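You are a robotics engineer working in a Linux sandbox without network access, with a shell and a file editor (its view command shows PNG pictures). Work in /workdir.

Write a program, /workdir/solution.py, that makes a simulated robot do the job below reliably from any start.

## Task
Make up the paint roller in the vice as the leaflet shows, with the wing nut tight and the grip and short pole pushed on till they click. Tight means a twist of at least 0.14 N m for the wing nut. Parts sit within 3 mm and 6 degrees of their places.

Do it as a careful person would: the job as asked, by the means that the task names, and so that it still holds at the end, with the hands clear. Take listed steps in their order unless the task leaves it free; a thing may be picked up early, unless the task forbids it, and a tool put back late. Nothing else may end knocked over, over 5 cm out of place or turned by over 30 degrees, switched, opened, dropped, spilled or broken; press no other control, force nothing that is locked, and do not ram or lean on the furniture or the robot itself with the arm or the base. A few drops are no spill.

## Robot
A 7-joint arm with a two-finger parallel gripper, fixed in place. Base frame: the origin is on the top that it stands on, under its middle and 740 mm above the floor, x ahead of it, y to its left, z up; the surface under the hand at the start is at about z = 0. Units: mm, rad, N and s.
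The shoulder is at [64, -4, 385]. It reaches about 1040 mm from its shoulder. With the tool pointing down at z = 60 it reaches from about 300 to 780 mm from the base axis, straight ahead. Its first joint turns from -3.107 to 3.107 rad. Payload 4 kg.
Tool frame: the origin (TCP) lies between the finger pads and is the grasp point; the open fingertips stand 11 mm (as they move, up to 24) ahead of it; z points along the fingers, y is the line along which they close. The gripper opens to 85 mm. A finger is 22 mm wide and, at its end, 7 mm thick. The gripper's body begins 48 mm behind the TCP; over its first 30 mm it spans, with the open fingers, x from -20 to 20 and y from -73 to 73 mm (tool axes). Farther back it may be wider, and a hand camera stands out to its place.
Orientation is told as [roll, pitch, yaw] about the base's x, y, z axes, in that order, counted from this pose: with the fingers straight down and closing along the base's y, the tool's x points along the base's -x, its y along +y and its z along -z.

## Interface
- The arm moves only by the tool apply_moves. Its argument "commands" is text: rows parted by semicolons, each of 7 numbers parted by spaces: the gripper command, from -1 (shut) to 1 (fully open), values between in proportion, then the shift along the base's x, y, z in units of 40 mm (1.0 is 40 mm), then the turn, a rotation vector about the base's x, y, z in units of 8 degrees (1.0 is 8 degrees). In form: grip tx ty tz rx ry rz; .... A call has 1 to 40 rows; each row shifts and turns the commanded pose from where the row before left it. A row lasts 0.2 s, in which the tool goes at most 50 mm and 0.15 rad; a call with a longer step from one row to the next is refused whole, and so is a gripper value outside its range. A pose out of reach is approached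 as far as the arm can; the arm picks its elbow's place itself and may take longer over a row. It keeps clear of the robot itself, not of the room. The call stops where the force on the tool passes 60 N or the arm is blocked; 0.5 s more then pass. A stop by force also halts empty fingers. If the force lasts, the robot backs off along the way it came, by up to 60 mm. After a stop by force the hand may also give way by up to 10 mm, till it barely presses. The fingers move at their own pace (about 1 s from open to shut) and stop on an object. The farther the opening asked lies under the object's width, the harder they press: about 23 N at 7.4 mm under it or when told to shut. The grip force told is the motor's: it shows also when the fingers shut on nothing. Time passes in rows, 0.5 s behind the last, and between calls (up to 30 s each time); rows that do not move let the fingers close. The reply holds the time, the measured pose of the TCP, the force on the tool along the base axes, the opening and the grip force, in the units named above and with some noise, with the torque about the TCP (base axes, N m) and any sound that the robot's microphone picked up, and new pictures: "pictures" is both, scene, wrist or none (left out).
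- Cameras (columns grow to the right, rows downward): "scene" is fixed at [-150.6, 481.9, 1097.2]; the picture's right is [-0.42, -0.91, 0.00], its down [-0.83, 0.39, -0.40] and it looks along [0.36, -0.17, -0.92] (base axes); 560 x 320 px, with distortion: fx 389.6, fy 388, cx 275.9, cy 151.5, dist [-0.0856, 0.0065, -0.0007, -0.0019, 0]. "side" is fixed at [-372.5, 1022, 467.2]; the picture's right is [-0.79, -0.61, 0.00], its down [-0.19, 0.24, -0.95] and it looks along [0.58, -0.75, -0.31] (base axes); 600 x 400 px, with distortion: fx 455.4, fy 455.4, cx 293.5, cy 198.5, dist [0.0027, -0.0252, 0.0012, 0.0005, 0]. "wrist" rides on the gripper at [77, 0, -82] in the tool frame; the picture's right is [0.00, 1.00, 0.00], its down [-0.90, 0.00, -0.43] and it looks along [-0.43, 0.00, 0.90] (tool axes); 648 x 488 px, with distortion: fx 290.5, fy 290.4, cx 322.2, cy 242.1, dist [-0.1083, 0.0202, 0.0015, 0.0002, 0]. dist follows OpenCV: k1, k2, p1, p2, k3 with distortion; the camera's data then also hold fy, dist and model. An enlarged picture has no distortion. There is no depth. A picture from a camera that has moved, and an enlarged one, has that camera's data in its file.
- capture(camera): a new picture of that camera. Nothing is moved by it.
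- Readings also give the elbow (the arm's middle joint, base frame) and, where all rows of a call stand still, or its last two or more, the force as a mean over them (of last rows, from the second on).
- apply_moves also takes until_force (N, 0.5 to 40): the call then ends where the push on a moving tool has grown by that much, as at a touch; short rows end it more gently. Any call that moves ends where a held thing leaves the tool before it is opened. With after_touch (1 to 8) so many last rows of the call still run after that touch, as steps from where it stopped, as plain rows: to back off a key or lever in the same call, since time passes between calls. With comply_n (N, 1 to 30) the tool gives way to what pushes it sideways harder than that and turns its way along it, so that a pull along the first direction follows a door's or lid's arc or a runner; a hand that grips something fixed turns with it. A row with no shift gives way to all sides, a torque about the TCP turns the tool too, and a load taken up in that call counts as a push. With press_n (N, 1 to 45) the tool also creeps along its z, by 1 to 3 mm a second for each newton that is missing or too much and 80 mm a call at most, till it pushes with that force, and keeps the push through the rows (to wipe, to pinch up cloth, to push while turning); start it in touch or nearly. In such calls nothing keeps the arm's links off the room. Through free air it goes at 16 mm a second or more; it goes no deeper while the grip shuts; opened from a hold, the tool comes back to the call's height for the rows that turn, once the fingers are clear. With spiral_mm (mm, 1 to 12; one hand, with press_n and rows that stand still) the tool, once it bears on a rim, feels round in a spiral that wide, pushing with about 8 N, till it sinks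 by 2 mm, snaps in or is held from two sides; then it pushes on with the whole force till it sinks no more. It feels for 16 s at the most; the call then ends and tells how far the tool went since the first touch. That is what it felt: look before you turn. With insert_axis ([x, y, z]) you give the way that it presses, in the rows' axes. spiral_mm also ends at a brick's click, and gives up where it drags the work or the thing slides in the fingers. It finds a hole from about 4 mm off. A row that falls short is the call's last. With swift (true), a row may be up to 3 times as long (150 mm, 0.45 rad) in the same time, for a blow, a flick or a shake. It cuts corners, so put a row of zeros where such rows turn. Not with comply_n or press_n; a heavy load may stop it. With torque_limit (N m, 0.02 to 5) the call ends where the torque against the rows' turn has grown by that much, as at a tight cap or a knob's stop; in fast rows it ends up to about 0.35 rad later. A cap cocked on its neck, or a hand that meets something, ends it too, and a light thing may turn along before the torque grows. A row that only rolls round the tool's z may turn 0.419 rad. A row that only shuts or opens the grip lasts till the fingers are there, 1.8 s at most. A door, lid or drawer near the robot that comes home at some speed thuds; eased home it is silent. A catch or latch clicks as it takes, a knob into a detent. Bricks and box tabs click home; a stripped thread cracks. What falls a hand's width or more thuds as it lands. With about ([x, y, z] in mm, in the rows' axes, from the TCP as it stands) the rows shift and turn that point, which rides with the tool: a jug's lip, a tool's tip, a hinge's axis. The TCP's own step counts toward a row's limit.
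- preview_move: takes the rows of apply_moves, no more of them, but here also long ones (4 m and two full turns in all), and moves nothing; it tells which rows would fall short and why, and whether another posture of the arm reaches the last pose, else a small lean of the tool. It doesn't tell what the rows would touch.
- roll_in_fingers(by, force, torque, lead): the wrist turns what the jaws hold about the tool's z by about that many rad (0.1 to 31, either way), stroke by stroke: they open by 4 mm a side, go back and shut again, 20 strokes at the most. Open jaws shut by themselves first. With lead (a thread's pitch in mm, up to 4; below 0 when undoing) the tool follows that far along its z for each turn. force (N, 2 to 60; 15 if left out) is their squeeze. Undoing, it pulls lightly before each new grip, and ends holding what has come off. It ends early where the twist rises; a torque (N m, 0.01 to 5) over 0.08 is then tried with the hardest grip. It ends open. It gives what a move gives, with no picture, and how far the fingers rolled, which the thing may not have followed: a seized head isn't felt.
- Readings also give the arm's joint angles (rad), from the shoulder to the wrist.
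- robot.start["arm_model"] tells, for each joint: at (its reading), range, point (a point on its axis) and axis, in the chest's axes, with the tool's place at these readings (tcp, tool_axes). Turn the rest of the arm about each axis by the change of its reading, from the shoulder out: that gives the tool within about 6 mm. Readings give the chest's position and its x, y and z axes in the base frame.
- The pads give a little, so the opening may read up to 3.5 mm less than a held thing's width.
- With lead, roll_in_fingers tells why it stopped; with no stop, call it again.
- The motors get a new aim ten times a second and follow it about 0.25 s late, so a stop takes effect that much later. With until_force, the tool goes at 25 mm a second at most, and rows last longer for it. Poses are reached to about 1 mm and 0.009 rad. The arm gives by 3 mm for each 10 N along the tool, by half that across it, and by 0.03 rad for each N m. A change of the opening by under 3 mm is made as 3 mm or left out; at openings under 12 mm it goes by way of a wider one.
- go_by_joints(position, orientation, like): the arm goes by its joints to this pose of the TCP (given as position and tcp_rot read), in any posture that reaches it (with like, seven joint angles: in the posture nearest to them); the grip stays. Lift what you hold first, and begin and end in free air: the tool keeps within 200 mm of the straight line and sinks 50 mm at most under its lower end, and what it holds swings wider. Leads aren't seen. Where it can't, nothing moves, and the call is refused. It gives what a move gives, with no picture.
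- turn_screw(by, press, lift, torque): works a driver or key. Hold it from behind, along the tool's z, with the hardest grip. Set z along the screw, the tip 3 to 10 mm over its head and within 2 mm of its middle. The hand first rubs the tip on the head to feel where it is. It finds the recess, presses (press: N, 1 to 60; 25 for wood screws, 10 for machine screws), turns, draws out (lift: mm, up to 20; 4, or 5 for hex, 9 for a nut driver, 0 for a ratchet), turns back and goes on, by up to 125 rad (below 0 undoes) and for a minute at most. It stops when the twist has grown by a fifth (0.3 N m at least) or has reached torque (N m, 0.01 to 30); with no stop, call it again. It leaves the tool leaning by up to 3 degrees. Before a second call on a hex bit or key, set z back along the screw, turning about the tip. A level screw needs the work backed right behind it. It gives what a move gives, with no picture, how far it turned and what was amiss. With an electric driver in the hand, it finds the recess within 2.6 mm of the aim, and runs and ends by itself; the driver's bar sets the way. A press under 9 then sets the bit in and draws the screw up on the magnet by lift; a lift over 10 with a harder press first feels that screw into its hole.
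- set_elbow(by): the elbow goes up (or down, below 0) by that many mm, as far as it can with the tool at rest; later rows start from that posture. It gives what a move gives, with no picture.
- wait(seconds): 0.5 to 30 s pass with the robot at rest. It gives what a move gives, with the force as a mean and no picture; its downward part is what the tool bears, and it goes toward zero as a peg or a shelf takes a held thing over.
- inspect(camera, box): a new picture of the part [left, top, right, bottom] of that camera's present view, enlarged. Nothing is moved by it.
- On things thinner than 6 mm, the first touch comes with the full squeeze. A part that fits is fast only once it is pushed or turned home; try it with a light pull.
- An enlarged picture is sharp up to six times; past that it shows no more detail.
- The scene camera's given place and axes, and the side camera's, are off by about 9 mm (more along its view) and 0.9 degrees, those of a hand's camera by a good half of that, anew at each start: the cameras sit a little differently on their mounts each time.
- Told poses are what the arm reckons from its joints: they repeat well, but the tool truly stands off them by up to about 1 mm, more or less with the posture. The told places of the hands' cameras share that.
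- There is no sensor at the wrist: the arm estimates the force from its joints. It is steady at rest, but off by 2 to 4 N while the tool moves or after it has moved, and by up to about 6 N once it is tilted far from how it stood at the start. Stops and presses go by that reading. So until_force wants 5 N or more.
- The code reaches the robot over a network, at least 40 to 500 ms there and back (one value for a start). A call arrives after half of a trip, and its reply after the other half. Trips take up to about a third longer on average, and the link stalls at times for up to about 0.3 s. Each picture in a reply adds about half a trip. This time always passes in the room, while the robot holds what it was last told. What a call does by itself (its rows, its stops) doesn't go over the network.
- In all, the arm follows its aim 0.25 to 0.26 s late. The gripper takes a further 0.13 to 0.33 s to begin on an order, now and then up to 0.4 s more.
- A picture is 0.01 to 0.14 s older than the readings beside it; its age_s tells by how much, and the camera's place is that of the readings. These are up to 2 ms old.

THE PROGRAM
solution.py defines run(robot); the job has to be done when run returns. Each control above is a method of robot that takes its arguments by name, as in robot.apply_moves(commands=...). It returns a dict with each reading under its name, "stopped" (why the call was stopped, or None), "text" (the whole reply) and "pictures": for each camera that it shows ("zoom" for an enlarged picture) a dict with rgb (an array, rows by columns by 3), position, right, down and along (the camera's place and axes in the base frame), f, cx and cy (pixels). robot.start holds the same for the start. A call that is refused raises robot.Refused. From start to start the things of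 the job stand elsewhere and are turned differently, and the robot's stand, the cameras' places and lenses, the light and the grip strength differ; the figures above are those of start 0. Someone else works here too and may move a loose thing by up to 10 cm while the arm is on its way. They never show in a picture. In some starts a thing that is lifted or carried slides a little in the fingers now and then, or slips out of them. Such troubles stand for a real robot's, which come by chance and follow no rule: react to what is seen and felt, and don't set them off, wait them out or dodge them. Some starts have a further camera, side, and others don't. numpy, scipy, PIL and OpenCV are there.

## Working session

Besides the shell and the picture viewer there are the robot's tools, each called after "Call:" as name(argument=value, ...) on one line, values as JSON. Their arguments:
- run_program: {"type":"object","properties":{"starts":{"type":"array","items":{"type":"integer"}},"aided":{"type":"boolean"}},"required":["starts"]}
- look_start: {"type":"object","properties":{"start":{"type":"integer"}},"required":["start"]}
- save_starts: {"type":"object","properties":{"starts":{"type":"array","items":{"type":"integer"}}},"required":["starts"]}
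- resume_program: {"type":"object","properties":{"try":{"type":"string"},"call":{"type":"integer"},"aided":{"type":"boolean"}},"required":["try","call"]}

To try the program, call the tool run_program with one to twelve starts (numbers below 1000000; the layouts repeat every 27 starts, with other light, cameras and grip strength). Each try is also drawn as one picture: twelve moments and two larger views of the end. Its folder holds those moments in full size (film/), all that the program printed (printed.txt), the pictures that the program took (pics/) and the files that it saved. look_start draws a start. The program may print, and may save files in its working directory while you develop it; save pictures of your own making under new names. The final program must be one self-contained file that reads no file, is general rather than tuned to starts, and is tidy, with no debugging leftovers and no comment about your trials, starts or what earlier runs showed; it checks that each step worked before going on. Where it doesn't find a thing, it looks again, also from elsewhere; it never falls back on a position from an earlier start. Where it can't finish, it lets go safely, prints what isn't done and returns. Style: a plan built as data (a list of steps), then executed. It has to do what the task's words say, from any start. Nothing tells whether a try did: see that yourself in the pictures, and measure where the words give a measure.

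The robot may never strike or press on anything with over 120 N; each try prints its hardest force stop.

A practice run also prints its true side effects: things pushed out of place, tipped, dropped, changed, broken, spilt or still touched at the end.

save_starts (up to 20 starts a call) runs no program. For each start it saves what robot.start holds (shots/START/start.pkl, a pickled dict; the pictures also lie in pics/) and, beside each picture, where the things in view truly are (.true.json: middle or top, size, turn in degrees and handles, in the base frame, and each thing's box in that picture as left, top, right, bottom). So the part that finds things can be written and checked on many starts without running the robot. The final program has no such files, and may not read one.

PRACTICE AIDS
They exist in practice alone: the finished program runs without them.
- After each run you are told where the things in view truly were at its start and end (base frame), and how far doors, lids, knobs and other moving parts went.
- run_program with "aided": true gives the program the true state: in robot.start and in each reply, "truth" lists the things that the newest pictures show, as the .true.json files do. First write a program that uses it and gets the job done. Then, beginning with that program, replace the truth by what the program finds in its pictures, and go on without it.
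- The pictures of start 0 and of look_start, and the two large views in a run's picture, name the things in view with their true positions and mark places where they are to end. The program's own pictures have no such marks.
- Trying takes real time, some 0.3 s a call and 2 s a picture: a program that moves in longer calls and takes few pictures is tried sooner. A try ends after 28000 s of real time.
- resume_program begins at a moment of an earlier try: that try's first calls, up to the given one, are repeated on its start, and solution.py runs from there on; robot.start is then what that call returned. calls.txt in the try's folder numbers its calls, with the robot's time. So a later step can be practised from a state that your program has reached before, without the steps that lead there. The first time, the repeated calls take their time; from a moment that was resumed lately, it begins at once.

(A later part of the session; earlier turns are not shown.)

```bash
cd /workdir && cat src/k_work.py src/z_plan.py dev/tail_common.py dev/build.py
```

```text
# ---------------------------------------------------------------- the work

TOUCH = 6.0
SEARCH = [0 * X] * 2 + [radius * heading(angle) for radius, count in ((1.5, 6), (3, 10)) for angle in around(count)]
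NUT_HOME = 232.0
NUT_BOSS = Grasp(frame_at(28 * UP, TOOL_DOWN), 14.0, 0.0)


class Job:
    """The steps of the job. Each raises Failed where it did not work, and can be begun again after recover()."""

    def __init__(self, robot):
        self.scene = Scene(robot)
        self.arm, self.eyes, self.things = self.scene.arm, self.scene.eyes, self.scene.things
        self.planner, self.attempt = Planner(self.scene), 0
        self.part = self.grasp = self.was = self.aside = self.way_out = None

    @property
    def holding(self):
        return self.grasp is not None and abs(self.arm.width - self.grasp.width) < 5

    def hold(self, part, grasp):
        self.part, self.grasp = part, grasp
        self.arm.load = part.body.at(inverse(grasp.tool))

    def expect_hold(self):
        if not self.holding:
            raise Failed(f"the {self.part.name} is not in the fingers")

    def let_go(self, frame):
        """Leave the held part, which is at this frame, and draw back."""
        self.arm.relax()
        self.arm.set_opening(self.grasp.width + WIDER)
        self.things[self.part.name] = self.part.body.at(frame)
        self.grasp = self.arm.load = None
        self.draw_back()

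    def draw_back(self):
        way_out, self.way_out = self.way_out, None
        if way_out is not None:
            self.arm.move(way_out, 6.0)

    def lower(self, frame):
        """Come down gently to a frame; a touch short of it is a failure."""
        arm = self.arm
        rest = (frame[:3, 3] - self.way_out[:3, 3]) * 0.15
        for _ in range(3):
            if arm.feel(shifted(frame, -rest), TOUCH, 3.0):
                arm.steer(shifted(frame, -rest))
                arm.feel(shifted(arm.aim, rest), TOUCH, 1.5)
            if length(arm.measured[:3, 3] - frame[:3, 3]) < 2.5:
                return
        raise Failed("something is in the hand's way")

    def take(self, part, dearest):
        grasp, route = self.planner.fetching(part, dearest)
        self.was = route.way[1] @ inverse(grasp.tool)
        note("take", part.name, inverse(grasp.tool)[:3, 2:].T, route.cost)
        self.arm.travel(route)
        self.arm.set_opening(grasp.width + WIDER)
        self.way_out, there, lifted = self.scene.confirm(part) @ route.way
        self.arm.move(self.way_out)
        self.lower(there)
        self.arm.set_opening(0)
        note("shut", self.arm.width, into(there, self.arm.measured[:3, 3]), self.arm.force)
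        del self.things[part.name]
        self.hold(part, grasp)
        self.expect_hold()
        self.way_out = lifted
        self.draw_back()

    def look_in_hand(self):
        """See how the part lies in the fingers, and how far aside its rod is; tells whether the part lay as thought."""
        self.arm.rows([], 2)
        self.expect_hold()
        part, load, bench = self.part, self.arm.load, self.scene.bench
        mouth = out_of(bench @ part.seat, (0, 0, 0)) + bench[:3, :3] @ part.out * part.run
        view = self.eyes.zoom(np.r_[out_of(self.arm.measured, skin(load)[:, :3]), [mouth]], 12)
        tool = self.eyes.tool_at(view)
        pads, others = tool @ frame_at((0, 0, fingertip(self.grasp.width) - 8)), self.scene.others()
        thought, roll = inverse(pads) @ tool @ load.frame, 0.08 if part.winged else 0.01
        body, score = None, 0.0
        for slips in ([0 * X], [far * heading(angle) for far in (5, 10) for angle in around(8)] + [UP, -UP]):
            starts = [load.at(pads @ frame_at((x, 0, z), turn(0.25 * pitch * Y)) @ thought) for x, z, pitch in slips]
            body, score = best_of([(body, score)] + [fit(start, [view], (2, 0.5, 2, roll, 0.07, roll), (5, 3, 2, 1.2, 0.8),
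                                                         others, pads) for start in starts])
            if score > 0.6:
                break
        change = inverse(pads) @ body.frame @ inverse(thought)
        rod = self.things[GRIP.name] if part is POLE else Body((SHANK if part is GRIP else AXLE,), 1.0, bench)
        seen, clear = fit(rod, [view], (2, 0, 0, 0, 0, 0), (3, 2, 1), [body, *self.scene.others("wire", GRIP.name)], view.frame)
        self.aside = (seen.frame - rod.frame)[:3, 3] * (clear > 0.35)
        note("in hand", self.part.name, change[:3, 3], np.degrees(turn_between(np.eye(3), change[:3, :3])), self.aside, round(clear, 2), score)
        show([view], body, seen)
        if score < 0.3:
            raise Failed(f"the {part.name} does not show in the fingers as it should")
        self.hold(part, replace(self.grasp, tool=inverse(body.frame) @ tool))
        return length(change[:3, 3]) + 30 * length(turn_between(np.eye(3), change[:3, :3])) < 4

    def bring(self, part, dearest):
        """Carry the held part before its rod; gives the way on from there, as the part's frames."""
        for _ in range(3):
            route = self.planner.mounting(part, self.grasp)
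            if not route or route.cost > dearest:
                raise Failed(f"the {part.name} cannot be mounted as it is held")
            way = route.way @ self.arm.load.frame
            note("bring", route.cost, way[1][:3, 3])
            self.arm.travel(route)
            if self.look_in_hand():
                return way
        raise Failed(f"the {part.name} keeps moving in the fingers")

    def press_on(self, home, out):
        """Lead the held part along its rod, giving way to chamfers, till it gets no farther; gives how far from home."""
        arm, ahead = self.arm, [np.inf, np.inf, np.inf]
        while True:
            ahead.append((arm.measured @ arm.load.frame - home)[:3, 3] @ out)
            note("   press", ahead[-1], arm.force, into(home, (arm.measured @ arm.load.frame)[:3, 3]))
            if ahead[-1] < 1 or ahead[-1] > ahead[-3] - 0.4:
                return ahead[-1]
            arm.feel(shifted(arm.aim, -(ahead[-1] + 1.5) * out), TOUCH, 1.5)
            self.expect_hold()

    def thread(self, part, home):
        """Lead the held part along its rod to this frame; where it catches, feel round for the way on."""
        arm, out = self.arm, self.scene.bench[:3, :3] @ part.out
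        ahead = part.run + 6 - (home - self.scene.bench @ part.seat)[:3, 3] @ out
        for offset in SEARCH:
            arm.steer(shifted(home, ahead * out + self.aside + home[:3, :3] @ offset) @ self.grasp.tool)
            ahead = self.press_on(home, out)
            note("thread", offset, ahead)
            if ahead < 3.5:
                return
            ahead += 6
            arm.move(shifted(arm.aim, 6 * out), 2.0)
            self.look_in_hand()
        raise Failed(f"the {part.name} does not go onto its rod")

    def click(self, part):
        """Push the held part on till it clicks."""
        arm, out = self.arm, self.scene.bench[:3, :3] @ part.out
        for _ in range(16):
            if "snap" in arm.heard or "click" in arm.heard:
                return
            arm.move(shifted(arm.aim, -1.5 * out))
            note("push", arm.force, arm.measured[:3, 3])
        raise Failed(f"the {part.name} does not click")

    def mount(self, part):
        scene, dearest = self.scene, 6.0 + 2 * self.attempt
        if part.name not in self.things:
            scene.take_stock(scene.look_over(6, turned=0.4 * self.attempt))
        if part.name not in self.things:
            raise Failed(f"the {part.name} is not to be found")
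        self.take(part, dearest)
        self.way_out, home, away = self.bring(part, dearest) @ self.grasp.tool
        home, self.arm.heard = home @ self.arm.load.frame, ""
        self.thread(part, home)
        if part.clicks:
            self.click(part)
        self.way_out = away
        self.let_go(scene.bench @ part.seat)
        found = scene.at_seat(part)
        if not found or abs(found[1]) > 3:
            raise Failed(f"the {part.name} does not sit in its place")
        scene.mounted.append(part)
        self.things[part.name] = found[0]

    def tighten(self):
        """Turn the wing nut down by half turns, till it stops."""
        arm, axle = self.arm, self.scene.bench
        nut = into(axle, self.things[NUT.name].frame[:3, 3])[2]
        wings = bearing(self.things[NUT.name].frame[:, 0]) - bearing(axle[:, 0])
        tools = spun(axle @ frame_at(nut * UP), wings + vec(0, np.pi)) @ NUT_BOSS.tool
        route = arm.choose((0, [shifted(tool, 60 * UP), tool, spun(tool, np.pi / 2), spun(tool, np.pi)]) for tool in tools)
        if not route:
            raise Failed("the hand cannot get at the wing nut")
        arm.travel(route)
        arm.set_opening(48)
        self.way_out = route.way[0]
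        self.lower(route.way[1])
        start = arm.aim
        for stroke in range(20):
            start = shifted(start, -0.5 * UP * (nut - 0.5 * stroke > NUT_HOME))
            arm.set_opening(0)
            if abs(arm.width - NUT_BOSS.width) > 4:
                raise Failed("the wing nut is not between the fingers")
            tight = self.twist(start)
            arm.relax()
            arm.set_opening(48)
            if tight:
                self.way_out = shifted(arm.aim, 60 * UP)
                self.draw_back()
                break
            arm.rows(spun(start, np.linspace(np.pi, 0, 10)))
            arm.expect_arrival()
        else:
            raise Failed("the wing nut does not get tight")
        found = self.scene.at_seat(NUT)
        if not found or abs(into(axle, found[0].frame[:3, 3])[2] - NUT_HOME) > 3:
            raise Failed("the wing nut is not down on the hub")
        self.things[NUT.name] = found[0]

    def twist(self, start):
        """Half a turn clockwise from this frame of the tool; tells whether the nut came tight on the way."""
        arm = self.arm
        free = arm.reply["wrist_torque"][2]
        for _ in range(6):
            done = np.arccos(np.clip(arm.aim[:3, 0] @ start[:3, 0], -1, 1))
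            if arm.rows(spun(start, np.arange(np.pi, done, -0.05)[::-1]), torque_limit=0.3):
                note("stroke", arm.reply["wrist_torque"][2] - free, arm.force)
                return False
            for _ in range(8):
                arm.rows([spun(arm.aim, 0.025)])
                note("nip", arm.reply["wrist_torque"][2] - free, arm.width)
                if arm.reply["wrist_torque"][2] - free > 0.55:
                    return True
        raise Failed("the wing nut does not turn freely")

    def put_down(self):
        route = self.planner.putting_down(self.part, self.grasp, self.was)
        if not route:
            raise Failed(f"there is no place to put the {self.part.name} down")
        self.arm.travel(route)
        self.way_out = route.way[0]
        self.arm.feel(shifted(route.way[1], 10 * (route.way[0] - route.way[1])[:3, 3] / 55), TOUCH, 3.0)
        self.arm.feel(shifted(route.way[1], -3 * UP), TOUCH, 1.0)
        self.let_go(route.way[1] @ self.arm.load.frame)

    def recover(self):
        """Get into free air with empty fingers."""
        if not self.holding:
            self.grasp = self.arm.load = None
            if self.arm.opening == 0:
                self.arm.set_opening(self.arm.width + WIDER)
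        self.draw_back()
        if self.holding:
            self.put_down()


# ---------------------------------------------------------------- the plan

@dataclass(frozen=True)
class Step:
    words: str
    do: callable
    attempts: int = 5


PLAN = [
    Step("find the vice", lambda job: job.scene.find_vice(), 2),
    Step("find the parts", lambda job: job.scene.survey(), 3),
    Step("measure the roller's wire", lambda job: job.scene.measure_wire(), 2),
    Step("put the spacer on the axle", lambda job: job.mount(SPACER)),
    Step("put the lower hub on the axle", lambda job: job.mount(LOWER_HUB)),
    Step("put the sleeve on the lower hub", lambda job: job.mount(SLEEVE)),
    Step("put the upper hub in the sleeve", lambda job: job.mount(UPPER_HUB)),
    Step("put the wing nut on the axle", lambda job: job.mount(NUT)),
    Step("tighten the wing nut", Job.tighten),
    Step("push the grip on till it clicks", lambda job: job.mount(GRIP)),
    Step("push the pole in till it clicks", lambda job: job.mount(POLE)),
]


def carry_out(step, job):
    """Try a step till it has worked; tells whether it has."""
    for job.attempt in range(step.attempts):
        try:
            job.recover()
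            step.do(job)
            return True
        except Failed as trouble:
            print(f"Trouble, trying to {step.words}: {trouble}.")
    return False


def run(robot):
    job = Job(robot)
    for number, step in enumerate(PLAN):
        if not carry_out(step, job):
            print("Not done: " + "; ".join(left.words for left in PLAN[number:]) + ".")
            break
    else:
        print("The roller is made up.")


# ---- development only
import time, pickle, base64, traceback, builtins
np.set_printoptions(precision=2, suppress=True, linewidth=220)
T0 = time.time(); SHOWN = [0]; CALLS = [0]; LAST = [None]; LOG = open('log.txt', 'w')
def note(*things):
    LAST[0] = [t for t in things if isinstance(t, (str, float))]
    builtins.print(f"[{time.time()-T0:.0f}s c{CALLS[0]}]", *[round(float(t), 2) if isinstance(t, (float, np.floating)) else str(t).replace('\n', '') for t in things], file=LOG, flush=True)
def print(*things):
    builtins.print(*things); note(*things)
def show(views, *bodies):
    ims = []
    for v in views:
        im = v.rgb[:, :, ::-1].copy()
        for b in bodies:
            p, d = b.edges(v.eye); sh = v.shows(p, [b])
            for u in v.project(p[sh]): cv2.circle(im, (int(u[0]*16), int(u[1]*16)), 20, (0, 255, 0), -1, cv2.LINE_AA, 4)
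        ims.append(cv2.resize(im, (648, 488)))
    SHOWN[0] += 1
    cv2.imwrite(f"show{SHOWN[0]:03d}.jpg", np.hstack(ims))
    pickle.dump(dict(views=[dict(rgb=v.rgb, frame=v.frame, lens=v.lens, dist=v.dist, hand=v.hand) for v in views], frame=bodies[0].frame, name=LAST[0], tool=JOB[0].arm.measured, things={k: b.frame for k, b in JOB[0].things.items()}, truth=JOB[0].arm.robot.now, load=JOB[0].arm.load and JOB[0].arm.load.frame), open(f"show{SHOWN[0]:03d}.pkl", "wb"))
    word = {'spacer': 'spacer', 'lower hub': 'hub', 'upper hub': 'hub', 'sleeve': 'sleeve', 'wing nut': 'nut', 'grip': 'grip', 'pole': 'pole'}.get(LAST[0][1] if len(LAST[0]) > 1 else '', '?')
    builtins.print("          show", SHOWN[0], bodies[0].middle, [(t['centre'], t['yaw'], t['tilt']) for t in JOB[0].arm.robot.now if word in t['name'] and length(vec(*t['centre']) - bodies[0].middle) < 40], file=LOG, flush=True)
class Spy:
    def __init__(s, robot): s.r = robot; s.start = robot.start; s.Refused = robot.Refused; s.now = []
    def __getattr__(s, name):
        f = getattr(s.r, name)
        def call(**kw):
            r = f(**kw)
            CALLS[0] += name != 'preview_move'
            if r.get('pictures'): s.now = r.get('truth') or []
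            if r.get('stopped') or r.get('heard'): note('   ', name, (r.get('stopped') or '')[:70], r.get('heard'), r.get('position'), r.get('contact_force'))
            return r
        return call
JOB = [None]; STATE = None
KNOWN = dict(vice=VICE, wire=WIRE, room=ROOM, leaflet=LEAFLET, **{p.name: p.body for p in PARTS}, **{p.name + ' cradles': cradles_at(p.cradles) for p in PARTS if p.cradles})
def dump(job, number):
    st = dict(job.arm.robot.start); st['pictures'] = {'wrist': dict(st['pictures']['wrist'], rgb=None)}
    pickle.dump(dict(start=st, number=number, calls=CALLS[0], bench=job.scene.bench, mounted=[p.name for p in job.scene.mounted], mount=job.eyes.mount, places=job.eyes.places,
                     things={k: b.frame if k in KNOWN else [(s.outline, s.high[2]) for s in b.solids] for k, b in job.things.items()}, aim=job.arm.aim, opening=job.arm.opening), open(f'state{number}.pkl', 'wb'))
real_carry_out = carry_out
def carry_out(step, job):
    number = PLAN.index(step)
    if STATE and number < STATE['number'] or number >= STOP: return True
    dump(job, number); note('==== step', number, step.words, 't', job.arm.reply['t'])
    return real_carry_out(step, job)
RealJob, real_run, STOP = Job, run, 99
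def Job(robot):
    if STATE:
        now = robot.start; robot.start = STATE['start']; robot.start['pictures']['wrist']['rgb'] = np.zeros((488, 648, 3), np.uint8)
    job = JOB[0] = RealJob(robot)
    if STATE:
        CALLS[0] = STATE['calls']; job.arm.reply = now if 'position' in now else robot.r.wait(seconds=0.5); CALLS[0] += 'position' not in now
        job.arm.aim, job.arm.opening = STATE['aim'], STATE['opening']; job.things.clear()
        job.things.update({k: KNOWN[k].at(f) if k in KNOWN else Body(tuple(Slab(o, 0, h) for o, h in f), frame=np.eye(4)) for k, f in STATE['things'].items()})
        job.scene.bench, job.scene.mounted = STATE['bench'], [p for n in STATE['mounted'] for p in PARTS if p.name == n]
        job.eyes.mount, job.eyes.places = STATE['mount'], STATE['places']
    return job
def run(robot):
    try: real_run(Spy(robot))
    except Exception: note(traceback.format_exc()); raise
    note('end t', JOB[0].arm.reply['t'])
"""build.py [RUN STEP [STOP]] | final"""
import sys,glob,pickle,base64,re
src=''.join(open(f).read() for f in sorted(glob.glob('/workdir/src/*.py')))
if sys.argv[1:]==['final']:
    src=''.join(l for l in src.splitlines(True) if not re.match(r'\s*(note|show)\(',l))
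else:
    src+=open('/workdir/dev/tail_common.py').read()
    if len(sys.argv)>2:
        raw=open(f'/workdir/runs/{sys.argv[1]}/state{sys.argv[2]}.pkl','rb').read()
        src+=f'STATE = pickle.loads(base64.b64decode({base64.b64encode(raw)!r}))\n'; print('call',pickle.loads(raw)['calls'])
    if len(sys.argv)>3: src+=f'STOP = {sys.argv[3]}\n'
open('/workdir/solution.py','w').write(src); compile(src,'s','exec')
```

```bash
cd /workdir && for s in 0 2; do echo "#### $s"; grep -n "==== step 3" runs/022_start$s/log.txt | head -1; sed -n '/==== step 3/,$p' runs/022_start$s/log.txt | grep -v "apply_moves stopped in row" | cut -c1-170; done
```

```text
#### 0
23:[285s c117] ==== step 3 put the spacer on the axle t 359.1
[285s c117] ==== step 3 put the spacer on the axle t 359.1
[300s c117] take spacer [[-0.64 -0.   -0.77] [11.21 -0.   25.83]] 2.63
[308s c123] confirm spacer [139.7  374.69   5.34] [0.23 0.43 0.34] 0.78
          show 9 [139.7  374.69   5.34] [([139.0, 374.0, 5.0], 126.0, 0)]
[314s c131] shut 19.9 [ 0.07 -0.19  0.11] [-0.25 -2.14 -0.82]
[316s c132] bring 3.35 [259.9  450.48 101.91]
[323s c137] in hand spacer [ 0.91  0.11 -2.  ] [-0.05 -2.13  0.05] [-0.16 -0.04 -0.  ] 0.7 0.82
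          show 10 [260.64 449.92 275.06] [([261.0, 451.0, 275.0], 3.0, 2)]
[326s c140]    press 153.45 [-1.8  0.  -3.6] [ -0.13   0.03 153.45]
[327s c141]    press 146.85 [-0.5 -0.2 -1.2] [  0.13  -0.14 146.85]
[328s c142]    press 145.65 [-0.3  1.2 -2.8] [ -0.12  -0.69 145.65]
[329s c143]    press 145.65 [-1.  -0.8 -2.9] [ -0.03  -0.72 145.65]
[330s c144]    press 145.85 [-2.1 -0.2 -3.9] [  0.08  -0.33 145.85]
[330s c144] thread [0. 0. 0.] 145.85
[333s c147] in hand spacer [ 0.26 -0.09 -0.01] [-0.44  3.5   0.37] [-0.2  -0.06  0.  ] 0.73 0.77
          show 11 [260.68 450.39 258.59] [([261.0, 451.0, 259.0], -3.0, 3)]
[335s c150]    press 151.22 [-1.1  0.6 -4.3] [ -0.55  -0.11 151.22]
[337s c151]    press 146.51 [-1.  -0.2 -3. ] [ -0.71  -0.3  146.51]
[338s c152]    press 146.01 [-2.4  0.  -1.8] [ -0.43  -0.37 146.01]
[339s c153]    press 146.01 [-2.3 -1.6 -3.3] [ -0.51  -0.66 146.01]
[340s c154]    press 146.41 [-1.7 -0.3 -2.6] [ -0.31  -0.3  146.41]
[340s c154] thread [0. 0. 0.] 146.41
[343s c157] in hand spacer [ 0.03 -0.09 -0.05] [-0.33  1.53  0.29] [-0.32 -0.08 -0.  ] 0.72 0.77
          show 12 [259.6  450.09 258.9 ] [([260.0, 451.0, 259.0], -4.0, 1)]
[345s c160]    press 152.38 [-1.2 -1.1 -4.4] [  1.    -0.21 152.38]
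[347s c161]    press 147.78 [-2.5 -1.1 -2. ] [  1.12  -0.14 147.78]
[348s c162]    press 147.67 [-2.4 -2.5 -2.2] [  1.17  -0.41 147.67]
[349s c163]    press 147.69 [-2.8 -1.3 -3.1] [  1.36   0.18 147.69]
[349s c163] thread [1.5 0.  0. ] 147.69
[351s c166] in hand spacer [ 0.05 -0.07 -0.06] [-0.12  0.29  0.11] [-0.27 -0.07 -0.01] 0.76 0.79
          show 13 [261.16 451.03 260.48] [([261.0, 452.0, 260.0], -4.0, 0)]
[354s c169]    press 154.2 [-0.9 -0.4 -4.7] [  0.51   1.99 154.2 ]
[355s c170]    press 147.7 [-1.3  0.6 -3.2] [  0.59   1.56 147.7 ]
[357s c171]    press 147.7 [-0.5  1.1 -2.7] [  0.74   1.73 147.7 ]
[358s c172]    press 147.72 [-1.1  0.4 -2.4] [  0.68   1.39 147.72]
[358s c172] thread [0.75 1.3  0.  ] 147.72
[362s c175] in hand spacer [ 0.23  0.04 -0.3 ] [-0.07  0.34  0.08] [-0.52 -0.15 -0.01] 0.72 0.76
          show 14 [259.53 451.62 260.57] [([260.0, 454.0, 261.0], -4.0, 1)]
[365s c178]    press 153.88 [-1.6  2.3 -4.8] [ -1.15   0.72 153.88]
[366s c179]    press 147.98 [-2.9 -0.9 -1.9] [ -0.75   1.03 147.98]
[367s c180]    press 147.88 [-2.   0.2 -2.2] [ -0.58   1.3  147.88]
[368s c181]    press 147.91 [-2.3 -0.6 -3.1] [ -0.39   1.31 147.91]
[368s c181] thread [-0.75  1.3   0.  ] 147.91
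[372s c184] in hand spacer [ 0.66 -0.03 -2.28] [ 0.11 -2.7  -0.1 ] [-0.28 -0.07 -0.01] 0.68 0.6
          show 15 [259.02 449.88 261.59] [([258.0, 453.0, 261.0], -5.0, 0)]
[374s c187]    press 153.78 [-1.3 -0.2 -4.1] [ -2.05  -0.32 153.78]
[376s c188]    press 148.68 [-0.9 -0.9 -2.6] [ -2.41   0.29 148.68]
[377s c189]    press 148.58 [-0.8  0.2 -3.5] [ -2.04   0.5  148.58]
[378s c190]    press 148.58 [-1.3  0.4 -3.5] [ -2.02   0.6  148.58]
[378s c190] thread [-1.5  0.   0. ] 148.58
[381s c193] in hand spacer [-0.69  0.02  2.57] [-0.14  3.6   0.13] [-0.33 -0.09 -0.01] 0.77 0.78
          show 16 [257.42 452.44 260.03] [([257.0, 454.0, 260.0], -5.0, 3)]
[384s c196]    press 155.72 [-2.  -0.7 -4.3] [ -0.08  -1.36 155.72]
[387s c197]    press 128.92 [-1.2 -0.8 -2.4] [ -0.63  -1.73 128.92]
[388s c198]    press 129.02 [-2.4 -2.3 -2.2] [ -0.62  -1.73 129.02]
[389s c199]    press 128.92 [-1.9 -3.  -4. ] [ -0.61  -1.73 128.92]
[389s c199] thread [-0.75 -1.3   0.  ] 128.92
[392s c202] in hand spacer [-0.1   0.01  0.  ] [ 0.13 -0.65 -0.12] [-0.38 -0.11 -0.01] 0.79 0.74
          show 17 [259.52 449.42 241.93] [([259.0, 451.0, 242.0], -5.0, 0)]
[394s c205]    press 135.14 [-5.1 -3.8 -5.2] [ -0.25  -1.41 135.14]
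[396s c206]    press 129.34 [-3.2 -2.8 -5.2] [ -0.31  -1.7  129.34]
[397s c207]    press 129.44 [-2.  -3.1 -4.4] [ -0.31  -1.7  129.44]
[398s c208]    press 129.34 [-3.1 -2.5 -2.6] [ -0.22  -1.73 129.34]
[398s c208] thread [ 0.75 -1.3   0.  ] 129.34
[402s c211] in hand spacer [-0.05  0.01  0.23] [-0.01  0.52  0.01] [-0.58 -0.16 -0.01] 0.81 0.75
          show 18 [260.05 449.29 241.9 ] [([260.0, 451.0, 242.0], -5.0, 1)]
[403s c212]    press 134.88 [-5.  -7.7 -2.1] [ -0.06  -1.67 134.88]
[404s c213]    press 129.49 [-1.1 -0.6 -3.2] [ -0.01  -1.52 129.49]
[407s c214]    press 93.39 [-2.6 -1.9 -2.1] [-0.2  -1.67 93.39]
[417s c216]    press -2.31 [-1.72 -1.44 -0.17] [-0.57 -1.62 -2.31]
[417s c216] thread [3. 0. 0.] -2.31
[425s c224] seat spacer [ 0.14 -1.77  1.08] [-0. -0.  1.] 0.84 [0.84, 0.27, 0.11, 0.09]
          show 19 [260.08 448.68  60.17] [([260.0, 450.0, 60.0], -14.0, 0)]
[425s c224] ==== step 4 put the lower hub on the axle t 560.8
[431s c224] take lower hub [[-0.64 -0.   -0.77] [15.96 -0.   31.15]] 2.2
[439s c230] confirm lower hub [116.35 486.4   13.62] [-0.32 -0.37 -0.38] 0.8
          show 20 [116.35 486.4   13.62] [([117.0, 487.0, 14.0], 20.0, 0)]
[444s c238] shut 36.4 [0.24 0.12 0.12] [-0.85 -0.76 -2.97]
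[446s c239] bring 2.35 [259.9  450.48  95.66]
[452s c243] in hand lower hub [-0.77  0.02 -0.34] [ 0.11 -0.15 -0.09] [-0.17 -0.05  0.  ] 0.7 0.79
          show 21 [259.68 451.63 284.14] [([260.0, 451.0, 284.0], 5.0, 0)]
[456s c246]    press 158.85 [-1.5 -0.7 -3.4] [ -0.11   0.07 158.85]
[459s c247]    press 134.45 [-1.9 -0.1 -2.2] [ -0.08   0.28 134.45]
[474s c250]    press -1.75 [-0.7  -0.09 -3.38] [-0.59  0.06 -1.75]
[474s c250] thread [0. 0. 0.] -1.75
[480s c257] seat lower hub [-1.   -0.52 -0.13] [-0.01  0.    1.  ] 0.81 [0.81, 0.29, 0.2, 0.15]
          show 22 [258.85 449.96  77.96] [([259.0, 450.0, 79.0], 1.0, 0)]
[480s c257] ==== step 5 put the sleeve on the lower hub t 649.4
[481s c257] take sleeve [[ -0.   -0.   -1. ] [ -0.   -0.  141.6]] 1.26
[488s c263] confirm sleeve [263.08 502.12  75.  ] [ 0.23 -0.17  0.  ] 0.48
          show 23 [263.08 502.12  75.  ] [([263.0, 502.0, 75.0], 23.0, 0)]
[494s c271] shut 53.5 [-0.62  0.31 -0.1 ] [-3.39 -1.08 -1.81]
[496s c272] bring 0.17 [259.93 450.47  72.09]
[504s c276] in hand sleeve [ 0.24 -0.06  1.55] [ 0.22  0.15 -0.  ] [ 0.    0.01 -0.  ] 0.63 0.56
          show 24 [260.32 450.76 342.26] [([260.0, 450.0, 343.0], 68.0, 0)]
[508s c279]    press 183.05 [-2.1 -2.1 -2.9] [ -0.6   -0.23 183.05]
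[524s c283]    press -0.65 [-2.67 -3.19  2.55] [-0.33 -0.61 -0.65]
[524s c283] thread [0. 0. 0.] -0.65
[533s c291] seat sleeve [ 0.14 -0.05 -0.17] [-0.    0.01  1.  ] 0.47 [0.47, 0.44, 0.2, 0.2]
          show 25 [259.84 450.83 146.92] [([260.0, 450.0, 148.0], 68.0, 0)]
[533s c291] ==== step 6 put the upper hub in the sleeve t 741.6
[533s c291] take upper hub [[ 0. -0.  1.] [-0. -0. 15.]] 2.15
[538s c297] confirm upper hub [146.   638.02  13.69] [-0.06 -0.   -0.31] 0.88
          show 26 [146.   638.02  13.69] [([146.0, 638.0, 14.0], 127.0, 180)]
[544s c305] shut 45.8 [-0.1  -0.12  0.09] [-1.75 -0.76 -1.15]
[546s c306] bring 0.39 [259.77 450.53 230.09]
[553s c311] in hand upper hub [-0.9   0.07  0.8 ] [ 0.24  0.66 -0.  ] [ 0.08  0.02 -0.  ] 0.78 0.81
          show 27 [259.69 451.78 282.62] [([260.0, 451.0, 284.0], -49.0, 180)]
[555s c314]    press 53.22 [-2.  -1.2  0.1] [ -0.18  -0.08 -53.22]
[560s c315]    press -0.08 [-4.02 -2.04  1.81] [ 0.16 -0.21  0.08]
[560s c315] thread [0. 0. 0.] -0.08
[569s c322] seat upper hub [ 0.11 -0.49  0.67] [ 0.01 -0.01 -1.  ] 0.88 [0.88, 0.88, 0.31, 0.17]
          show 28 [260.05 450.84 215.42] [([260.0, 450.0, 217.0], -49.0, 180)]
[569s c322] ==== step 7 put the wing nut on the axle t 812.4
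[570s c322] take wing nut [[  0.98  -0.     0.17] [-13.    -0.    18.21]] 2.22
[576s c328] confirm wing nut [358.4  375.61   7.12] [0.14 0.07 0.12] 0.6
          show 29 [358.4  375.61   7.12] [([358.0, 379.0, 7.0], -168.0, 90)]
[582s c336] shut 36.0 [0.15 0.37 0.44] [-2.17  0.05 -1.96]
[584s c337] bring 3.2 [259.76 450.54 237.09]
[594s c343] in hand wing nut [-0.13 -0.1  -0.46] [-0.35 -4.45 -0.89] [-0.34 -0.09 -0.  ] 0.89 0.64
          show 30 [260.55 450.22 276.01] [([261.0, 451.0, 279.0], -166.0, 0)]
[596s c346]    press 18.75 [-0.9 -3.5 -5.2] [ 1.09 -0.46 18.75]
[597s c347]    press 13.25 [-1.2 -3.6 -3.3] [ 0.51 -0.67 13.25]
[598s c348]    press 13.14 [-1.  -3.4 -2.7] [ 0.61 -0.74 13.14]
[599s c349]    press 12.78 [-0.4 -3.3 -4.9] [ 0.55 -0.68 12.78]
[601s c350]    press 11.65 [-2.2 -4.4 -6.6] [ 0.66 -0.24 11.65]
[602s c351]    press 1.39 [-0.7 -3.  -3.7] [0.59 0.37 1.39]
[603s c352]    press 1.35 [-2.01 -6.35 -0.64] [0.63 0.46 1.35]
[605s c353]    press 1.28 [-1.51 -6.85  4.31] [0.62 0.3  1.28]
[605s c353] thread [0. 0. 0.] 1.28
[615s c362] seat wing nut [ 0.05 -1.03  1.09] [-0. -0.  1.] 0.7 [0.44, 0.45, 0.31, 0.29, 0.29, 0.23, 0.27, 0.28, 0.31, 0.29, 0.22, 0.27]
          show 31 [259.79 449.49 245.68] [([260.0, 450.0, 249.0], -165.0, 0)]
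[615s c362] ==== step 8 tighten the wing nut t 898.0
[637s c376] stroke 0.04 [-3.  -4.7 -0.7]
[653s c384] stroke -0.03 [-1.6 -0.1 -2.2]
[672s c392] stroke 0.08 [-4.  -3.5 -2.3]
[690s c400] stroke -0.08 [-2.  -5.5  0.1]
[710s c408] stroke 0.0 [-4.4 -4.3 -2.8]
[729s c416] stroke 0.04 [ 0.3 -1.1 -0.3]
[748s c424] stroke 0.08 [-3.3 -3.1 -1.4]
[767s c432] stroke 0.04 [-3.  -2.7 -2.3]
[786s c440] stroke -0.03 [-3.2 -2.3 -1.6]
[805s c448] stroke -0.04 [-0.7 -5.3 -1.6]
[822s c456] stroke -0.01 [-4.7 -6.4 -3. ]
[842s c464] stroke 0.31 [-2.4 -3.9 -1.7]
[853s c472] nip 0.37 13.6
[854s c473] nip 0.6 14.0
[864s c482] seat wing nut [ 0.39 -1.32 -4.92] [-0.  0.  1.] 0.7 [0.69, 0.68, 0.68, 0.63, 0.37, 0.38, 0.39, 0.43, 0.41, 0.4, 0.39, 0.5]
          show 32 [260.13 449.22 239.67] [([260.0, 450.0, 243.0], -165.0, 0)]
[864s c482] ==== step 9 push the grip on till it clicks t 1275.3
[866s c482] take grip [[  0.98  -0.     0.17] [-50.23  -0.     1.86]] 1.19
[875s c489] confirm grip [150.52 257.37  30.33] [-0.01  0.27  0.33] 0.73
          show 33 [150.52 257.37  30.33] [([151.0, 258.0, 30.0], -177.0, 90)]
[880s c497] shut 28.7 [-0.32  0.61  0.24] [ 0.   -1.39 -1.24]
[882s c498] bring 0.5 [259.96 341.5  147.13]
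[887s c503] in hand grip [ 0.88  0.07 -1.06] [ 0.05 -0.22 -0.23] [0. 0. 0.] 0.0 0.74
          show 34 [260.21 212.26 148.55] [([260.0, 212.0, 147.0], -173.0, 90)]
[890s c506]    press 52.19 [-2.  -2.2 -4.1] [ 0.73  0.82 52.19]
[892s c507]    press 25.07 [-2.9 -0.7 -2.7] [ 0.06  1.02 25.07]
[895s c508]    press 1.35 [-1.2 -5.2 -3.6] [0.28 0.85 1.35]
[896s c509]    press 1.28 [-0.84 -7.78 -2.55] [0.33 0.7  1.28]
[897s c510]    press 1.13 [ -1.43 -12.53  -1.43] [0.28 0.46 1.13]
[897s c510] thread [0. 0. 0.] 1.13
[897s c511] push [ -0.8 -14.5  -1.2] [260.1 292.1 157.5]
[898s c512] push [ -2.1 -17.5   0. ] [260.1 292.2 157.5]
[899s c513] push [ -1.4 -19.7   0.4] [260.1 292.3 157.4]
[900s c514] push [ -2.2 -21.5   1.3] [259.7 292.4 157.4]
[900s c515]     apply_moves  snap [259.7, 293.4, 157.8] [-1.9, -22.9, 2.4]
[900s c515] push [ -1.9 -22.9   2.4] [259.7 293.4 157.8]
[907s c522] seat grip [-0.91  1.43 -0.04] [ 0. -1.  0.] 0.82 [0.82, 0.82, 0.48, 0.23]
          show 35 [259.19 279.04 148.57] [([260.0, 279.0, 148.0], 180.0, 90)]
[907s c522] ==== step 10 push the pole in till it clicks t 1361.9
[909s c522] take pole [[ -0.98   0.     0.17] [177.27   0.   -20.4 ]] 0.81
[913s c527] confirm pole [355.62 104.81  30.  ] [ 0.08  0.74 -0.  ] 0.62
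          show 36 [355.62 104.81  30.  ] [([356.0, 105.0, 30.0], -180.0, 90)]
[918s c535] shut 24.1 [ 0.04 -0.52  0.19] [ 0.08 -2.2  -0.37]
[920s c536] bring 1.4 [260.05 252.   147.17]
[927s c541] in hand pole [-1.4   0.4  -1.33] [ 0.01 -1.32 -0.42] [0. 0. 0.] 0.0 0.59
          show 37 [261.69  16.02 148.45] [([261.0, 17.0, 147.0], -179.0, 90)]
[930s c544]    press 41.6 [-2.8 -2.1 -2.3] [ 0.92 -0.66 41.6 ]
[934s c545]    press 1.25 [-2.7 -1.6 -3.6] [ 0.78 -0.06  1.25]
[935s c546]    press 1.25 [-1.83 -7.49 -3.  ] [ 0.53 -0.12  1.25]
[936s c547]    press 1.25 [-0.29 -8.96 -2.75] [ 0.79 -0.17  1.25]
[936s c547] thread [0. 0. 0.] 1.25
[945s c556] seat pole [ 0.18 -1.08  0.78] [-0.   -1.   -0.01] 0.66 [0.66, 0.44, 0.39, 0.36]
          show 38 [260.17  71.23 144.2 ] [([259.0, 72.0, 147.0], 179.0, 90)]
[945s c556] The roller is made up.
[945s c556] end t 1435.6
#### 2
23:[280s c115] ==== step 3 put the spacer on the axle t 365.8
[280s c115] ==== step 3 put the spacer on the axle t 365.8
[290s c115] take spacer [[-0.64 -0.   -0.77] [11.21 -0.   25.83]] 2.84
[296s c120] confirm spacer [ 69.06 422.17   5.28] [0.3  1.21 0.28] 0.75
          show 9 [ 69.06 422.17   5.28] [([68.0, 421.0, 5.0], 136.0, 0)]
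[301s c128] shut 19.6 [-0.17  0.12  0.49] [-0.17  0.19  1.12]
[303s c129] bring 0.66 [310.84 500.32  54.38]
[309s c133] in hand spacer [ 0.13  0.11 -0.74] [-0.05  0.51  0.05] [-0.03 -0.03  0.  ] 0.76 0.75
          show 10 [310.37 500.62 274.83] [([311.0, 499.0, 274.0], -169.0, 0)]
[311s c136]    press 201.3 [-0.3 -0.1  0.5] [ -0.19  -1.01 201.3 ]
[313s c137]    press 176.7 [-0.7 -0.6  0.9] [  0.01  -1.18 176.7 ]
[329s c140]    press 1.2 [-1.2 -1.5  2. ] [ 0.21 -1.6   1.2 ]
[330s c141]    press 1.12 [-1.68 -3.12  6.79] [ 0.18 -1.59  1.12]
[331s c142]    press 1.13 [-2.39 -4.23 10.37] [ 0.   -1.68  1.13]
[331s c142] thread [0. 0. 0.] 1.13
[340s c151] seat spacer [ 0.35 -0.87  1.06] [-0. -0.  1.] 0.78 [0.78, 0.3, 0.19, 0.18]
          show 11 [311.18 499.43  60.45] [([311.0, 500.0, 60.0], -169.0, 0)]
[340s c151] ==== step 4 put the lower hub on the axle t 467.0
[344s c151] take lower hub [[-0.64 -0.   -0.77] [15.96 -0.   31.15]] 2.21
[351s c157] confirm lower hub [192.14 515.49  13.52] [ 0.   -0.24 -0.48] 0.79
          show 12 [192.14 515.49  13.52] [([192.0, 515.0, 14.0], 88.0, 0)]
[356s c165] shut 36.6 [-0.14  0.28  0.04] [ 3.3  -0.7  -0.18]
[358s c166] bring 1.08 [310.83 500.32  64.38]
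[369s c172] in hand lower hub [-0.25  0.15 -0.42] [ 0.15  0.1  -0.11] [0.09 0.09 0.  ] 0.75 0.76
          show 13 [310.97 501.17 284.06] [([311.0, 500.0, 284.0], -66.0, 0)]
[372s c175]    press 191.1 [-1.3 -1.9  0.3] [  0.36  -1.03 191.1 ]
[390s c179]    press 0.8 [-1.3 -1.3  1.8] [ 0.11 -0.55  0.8 ]
[390s c179] thread [0. 0. 0.] 0.8
[401s c189] seat lower hub [-0.4   0.96 -0.36] [-0.  0.  1.] 0.79 [0.79, 0.37, 0.24, 0.2]
          show 14 [310.39 501.3   78.02] [([310.0, 500.0, 79.0], -66.0, 0)]
[401s c189] ==== step 5 put the sleeve on the lower hub t 574.1
[402s c189] take sleeve [[ -0.   -0.   -1. ] [ -0.   -0.  141.6]] 0.8
[408s c195] confirm sleeve [414.25 606.45  75.2 ] [-0.04  0.03  0.2 ] 0.56
          show 15 [414.25 606.45  75.2 ] [([413.0, 606.0, 75.0], 39.0, 0)]
[414s c203] shut 52.9 [-0.04  0.06  0.3 ] [ 0.35 -0.8  -0.69]
[416s c204] bring 0.28 [310.81 500.32  72.38]
[424s c208] in hand sleeve [-0.85  0.01  0.2 ] [ 0.37  0.36 -0.  ] [-0.   0.7 -0. ] 0.58 0.53
          show 16 [310.44 501.11 343.91] [([310.0, 501.0, 345.0], -41.0, 0)]
[427s c211]    press 183.02 [ 0.4 -1.4 -0.5] [  0.95   0.54 183.02]
[443s c215]    press -0.08 [ 0.38 -1.38  3.28] [ 1.47  0.13 -0.08]
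[443s c215] thread [0. 0. 0.] -0.08
[451s c223] seat sleeve [-0.71  1.1  -0.4 ] [-0.    0.01  1.  ] 0.47 [0.47, 0.31, 0.2, 0.2]
          show 17 [309.79 501.94 146.98] [([309.0, 501.0, 148.0], -41.0, 0)]
[451s c223] ==== step 6 put the upper hub in the sleeve t 663.0
[451s c223] take upper hub [[ 0. -0.  1.] [-0. -0. 14.]] 2.14
[456s c229] confirm upper hub [214.83 709.25  13.86] [-0.28 -0.36 -0.14] 0.85
          show 18 [214.83 709.25  13.86] [([214.0, 709.0, 14.0], 71.0, 180)]
[462s c237] shut 45.1 [ 0.44 -0.11  0.06] [ 1.22 -0.69 -0.27]
[465s c238] bring 0.43 [310.56 500.34 230.38]
[473s c243] in hand upper hub [-1.25 -0.05  0.5 ] [-0.23  1.    0.  ] [0.21 0.12 0.  ] 0.76 0.73
          show 19 [311.2  500.05 283.4 ] [([310.0, 500.0, 284.0], 170.0, 180)]
[475s c246]    press 53.45 [ 0.  -2.  -0.9] [ -0.24   0.62 -53.45]
[481s c247]    press 0.25 [-0.17 -3.03  3.19] [ 0.12 -0.05 -0.25]
[481s c247] thread [0. 0. 0.] 0.25
[492s c255] seat upper hub [-0.81 -0.75  1.08] [ 0.01 -0.01 -1.  ] 0.87 [0.86, 0.87, 0.34, 0.2]
          show 20 [309.94 500.9  215.31] [([310.0, 500.0, 217.0], 170.0, 180)]
[492s c255] ==== step 7 put the wing nut on the axle t 734.9
[493s c255] take wing nut [[  1.   -0.   -0. ] [-13.2  -0.   18.5]] 1.87
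[497s c261] confirm wing nut [271.42 628.26   6.91] [ 0.05  0.09 -0.09] 0.58
          show 21 [271.42 628.26   6.91] [([273.0, 630.0, 7.0], 129.0, 90)]
[503s c269] shut 35.9 [-0.1  -0.29  0.31] [ 0.47 -1.89  0.38]
[505s c270] bring 2.65 [310.55 500.34 237.38]
[514s c276] in hand wing nut [-0.06  0.12 -1.21] [ 0.26 -0.21  0.05] [0.01 0.   0.  ] 0.84 0.61
          show 22 [311.47 499.61 276.39] [([311.0, 500.0, 279.0], -150.0, 0)]
[517s c279]    press 18.55 [ 7.3 -3.   0.7] [-0.2   0.12 18.55]
[518s c280]    press 11.64 [ 5.6 -2.5 -0.1] [-0.14  0.14 11.64]
[520s c281]    press 1.55 [ 7.4 -1.6  0.2] [0.49 0.28 1.55]
[521s c282]    press 1.52 [ 7.28 -2.71  5.21] [0.52 0.32 1.52]
[522s c283]    press 1.44 [ 7.04 -3.88  9.99] [0.47 0.14 1.44]
[522s c283] thread [0. 0. 0.] 1.44
[532s c291] seat wing nut [ 0.17 -0.52  0.61] [-0. -0.  1.] 0.67 [0.36, 0.44, 0.43, 0.43, 0.34, 0.32, 0.35, 0.38, 0.36, 0.35, 0.32, 0.32]
          show 23 [310.69 499.79 245.5 ] [([310.0, 500.0, 249.0], -150.0, 0)]
[532s c291] ==== step 8 tighten the wing nut t 809.4
[551s c305] stroke 0.01 [ 0.9 -4.6  0.6]
[557s c313] nip 0.1 14.1
[558s c314] nip 0.19 14.1
[559s c315] nip 0.21 14.1
[559s c316] nip 0.1 14.1
[560s c317] nip 0.06 14.1
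[561s c318] nip 0.1 14.1
[562s c319] nip 0.2 14.1
[562s c320] nip 0.1 14.1
[569s c322] nip 0.18 13.3
[569s c323] nip 0.07 13.3
[570s c324] nip 0.12 13.3
[571s c325] nip 0.08 13.3
[572s c326] nip 0.07 13.3
[573s c327] nip 0.15 13.3
[574s c328] nip 0.16 13.3
[575s c329] nip 0.19 13.3
[583s c330] stroke 0.2 [-1.  -4.  -0.6]
[604s c338] stroke -0.07 [ 1.6 -3.9  0. ]
[624s c346] stroke 0.01 [ 0.1 -4.7 -0.4]
[643s c354] stroke -0.02 [ 0.2 -4.8  0.7]
[669s c362] stroke 0.0 [ 0.8 -5.9  1. ]
[688s c370] stroke -0.12 [-0.8 -4.1  1.3]
[712s c378] stroke 0.16 [-0.2 -3.8  0.2]
[735s c386] stroke 0.09 [ 0.8 -5.  -0.5]
[755s c394] stroke 0.07 [ 0.5 -5.   0.4]
[777s c402] stroke -0.09 [-0.3 -5.5 -0.3]
[800s c410] stroke -0.01 [ 1.5 -5.4  0.9]
[810s c418] nip 0.37 13.3
[811s c419] nip 0.64 13.7
[821s c428] seat wing nut [ 0.28 -0.64 -5.48] [-0. -0.  1.] 0.69 [0.67, 0.68, 0.69, 0.69, 0.63, 0.46, 0.47, 0.48, 0.47, 0.43, 0.39, 0.4]
          show 24 [310.83 499.69 239.4 ] [([310.0, 500.0, 243.0], -150.0, 0)]
[821s c428] ==== step 9 push the grip on till it clicks t 1227.5
[822s c428] take grip [[  1.    -0.    -0.  ] [-51.    -0.    10.72]] 0.77
[828s c433] confirm grip [201.15 307.63  30.03] [-0.07 -0.23  0.03] 0.7
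          show 25 [201.15 307.63  30.03] [([201.0, 308.0, 30.0], -177.0, 90)]
[833s c440] shut 28.9 [ 0.33  0.05 -0.25] [-0.03 -0.28  1.18]
[835s c441] bring 0.15 [310.73 391.33 147.39]
[840s c445] in hand grip [ 0.15  0.11 -0.25] [ 0.01 -0.18  0.21] [-0.85 -0.   -0.  ] 0.38 0.66
          show 26 [310.87 262.8  147.63] [([310.0, 263.0, 147.0], -179.0, 90)]
[842s c448]    press 52.61 [-0.1 -0.9 -0.1] [-1.01 -0.2  52.61]
[846s c449]    press 1.43 [ 2.4 -3.  -0.5] [-0.87  0.3   1.43]
[847s c450]    press 1.19 [ 1.69 -7.14  1.41] [-0.84  0.15  1.19]
[850s c451]    press 1.12 [  1.37 -10.36   2.65] [-0.8  -0.    1.12]
[850s c451] thread [0. 0. 0.] 1.12
[851s c452] push [  0.9 -13.7   3.8] [310.  339.6 158.3]
[852s c453] push [  0.8 -15.1   4.5] [310.  339.6 158.3]
[852s c454] push [  1.8 -18.4   5.3] [310.2 339.7 158.1]
[853s c455] push [  1.7 -19.9   5.8] [310.2 339.8 158.1]
[854s c456]     apply_moves  snap [310.1, 340.8, 158.3] [0.6, -20.3, 5.5]
[854s c456] push [  0.6 -20.3   5.5] [310.1 340.8 158.3]
[864s c465] seat grip [-0.63  1.1  -0.96] [-0. -1. -0.] 0.81 [0.81, 0.51, 0.31, 0.29]
          show 27 [310.06 329.79 148.33] [([310.0, 329.0, 148.0], 180.0, 90)]
[864s c465] ==== step 10 push the pole in till it clicks t 1311.3
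[864s c465] take pole [[   1.     -0.     -0.  ] [-180.     -0.     10.86]] 0.92
[872s c471] confirm pole [406.26 156.06  29.57] [-0.54  1.09 -0.43] 0.48
          show 28 [406.26 156.06  29.57] [([406.0, 155.0, 30.0], 180.0, 90)]
[877s c479] shut 24.1 [0.06 0.06 0.23] [ 0.74 -0.97  0.3 ]
[879s c480] bring 0.99 [310.76 301.83 147.4 ]
[884s c485] in hand pole [0.84 0.04 0.75] [ 0.   -0.4   0.07] [0. 0. 0.] 0.0 0.61
          show 29 [310.69  65.54 146.6 ] [([310.0, 65.0, 148.0], -179.0, 90)]
[887s c488]    press 41.81 [-0.3 -1.  -1.4] [ 0.58  1.34 41.81]
[891s c489]    press -0.78 [ 1.13 -5.84 -1.62] [-0.25  0.77 -0.78]
[891s c489] thread [0. 0. 0.] -0.78
[900s c498] seat pole [ 0.06 -1.15  0.69] [-0. -1. -0.] 0.54 [0.54, 0.35, 0.32, 0.31]
          show 30 [310.53 121.14 145.98] [([310.0, 122.0, 148.0], 179.0, 90)]
[900s c498] The roller is made up.
[900s c498] end t 1391.9
```

```bash
cd /workdir && sed -n 310,346p runs/022_start3/calls.txt | cut -c1-400; cat runs/022_start3/printed.txt | head -30; ls runs/022_start3 | head -80
```

```text
310 833.9 s apply_moves
311 835.4 s apply_moves
312 836.6 s apply_moves
313 839.8 s apply_moves
314 846.0 s go_by_joints
315 849.2 s go_by_joints
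316 852.5 s go_by_joints
317 855.6 s go_by_joints
318 859.1 s go_by_joints
319 862.8 s go_by_joints
320 867.0 s apply_moves
321 870.4 s apply_moves
322 871.5 s apply_moves
323 873.1 s apply_moves
324 874.3 s apply_moves
325 877.1 s apply_moves
326 880.6 s go_by_joints
327 881.6 s apply_moves
328 882.8 s apply_moves
329 883.0 s inspect
330 884.4 s apply_moves
331 888.8 s apply_moves
332 889.9 s apply_moves
333 891.1 s apply_moves
334 892.3 s apply_moves
335 894.7 s apply_moves
336 896.7 s apply_moves
337 897.9 s apply_moves
338 901.1 s apply_moves
339 905.6 s go_by_joints
340 908.2 s go_by_joints
341 911.0 s go_by_joints
342 913.8 s go_by_joints
343 915.0 s apply_moves
344 916.4 s apply_moves
345 917.5 s apply_moves
346 919.8 s go_by_joints
Trouble, trying to put the wing nut on the axle: the robot refused a move: it found no way there; nothing moved.
Trouble, trying to put the wing nut on the axle: the wing nut is not in the fingers.
Trouble, trying to put the wing nut on the axle: the hand cannot get at the wing nut.
Trouble, trying to put the wing nut on the axle: the hand cannot get at the wing nut.
Trouble, trying to put the wing nut on the axle: the hand cannot get at the wing nut.
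Not done: put the wing nut on the axle; tighten the wing nut; push the grip on till it clicks; push the pole in till it clicks.
calls.txt
film
film.png
log.txt
pics
printed.txt
show001.jpg
show001.pkl
show002.jpg
show002.pkl
show003.jpg
show003.pkl
show004.jpg
show004.pkl
show005.jpg
show005.pkl
show006.jpg
show006.pkl
show007.jpg
show007.pkl
show008.jpg
show008.pkl
show009.jpg
show009.pkl
show010.jpg
show010.pkl
show011.jpg
show011.pkl
show012.jpg
show012.pkl
show013.jpg
show013.pkl
show014.jpg
show014.pkl
show015.jpg
show015.pkl
show016.jpg
show016.pkl
show017.jpg
show017.pkl
show018.jpg
show018.pkl
show019.jpg
show019.pkl
show020.jpg
show020.pkl
show021.jpg
show021.pkl
show022.jpg
show022.pkl
show023.jpg
show023.pkl
show024.jpg
show024.pkl
show025.jpg
show025.pkl
show026.jpg
show026.pkl
show027.jpg
show027.pkl
show028.jpg
show028.pkl
show029.jpg
show029.pkl
show030.jpg
show030.pkl
show031.jpg
show031.pkl
show032.jpg
show032.pkl
solution.py
state0.pkl
state1.pkl
state2.pkl
state3.pkl
state4.pkl
state5.pkl
state6.pkl
state7.pkl
```

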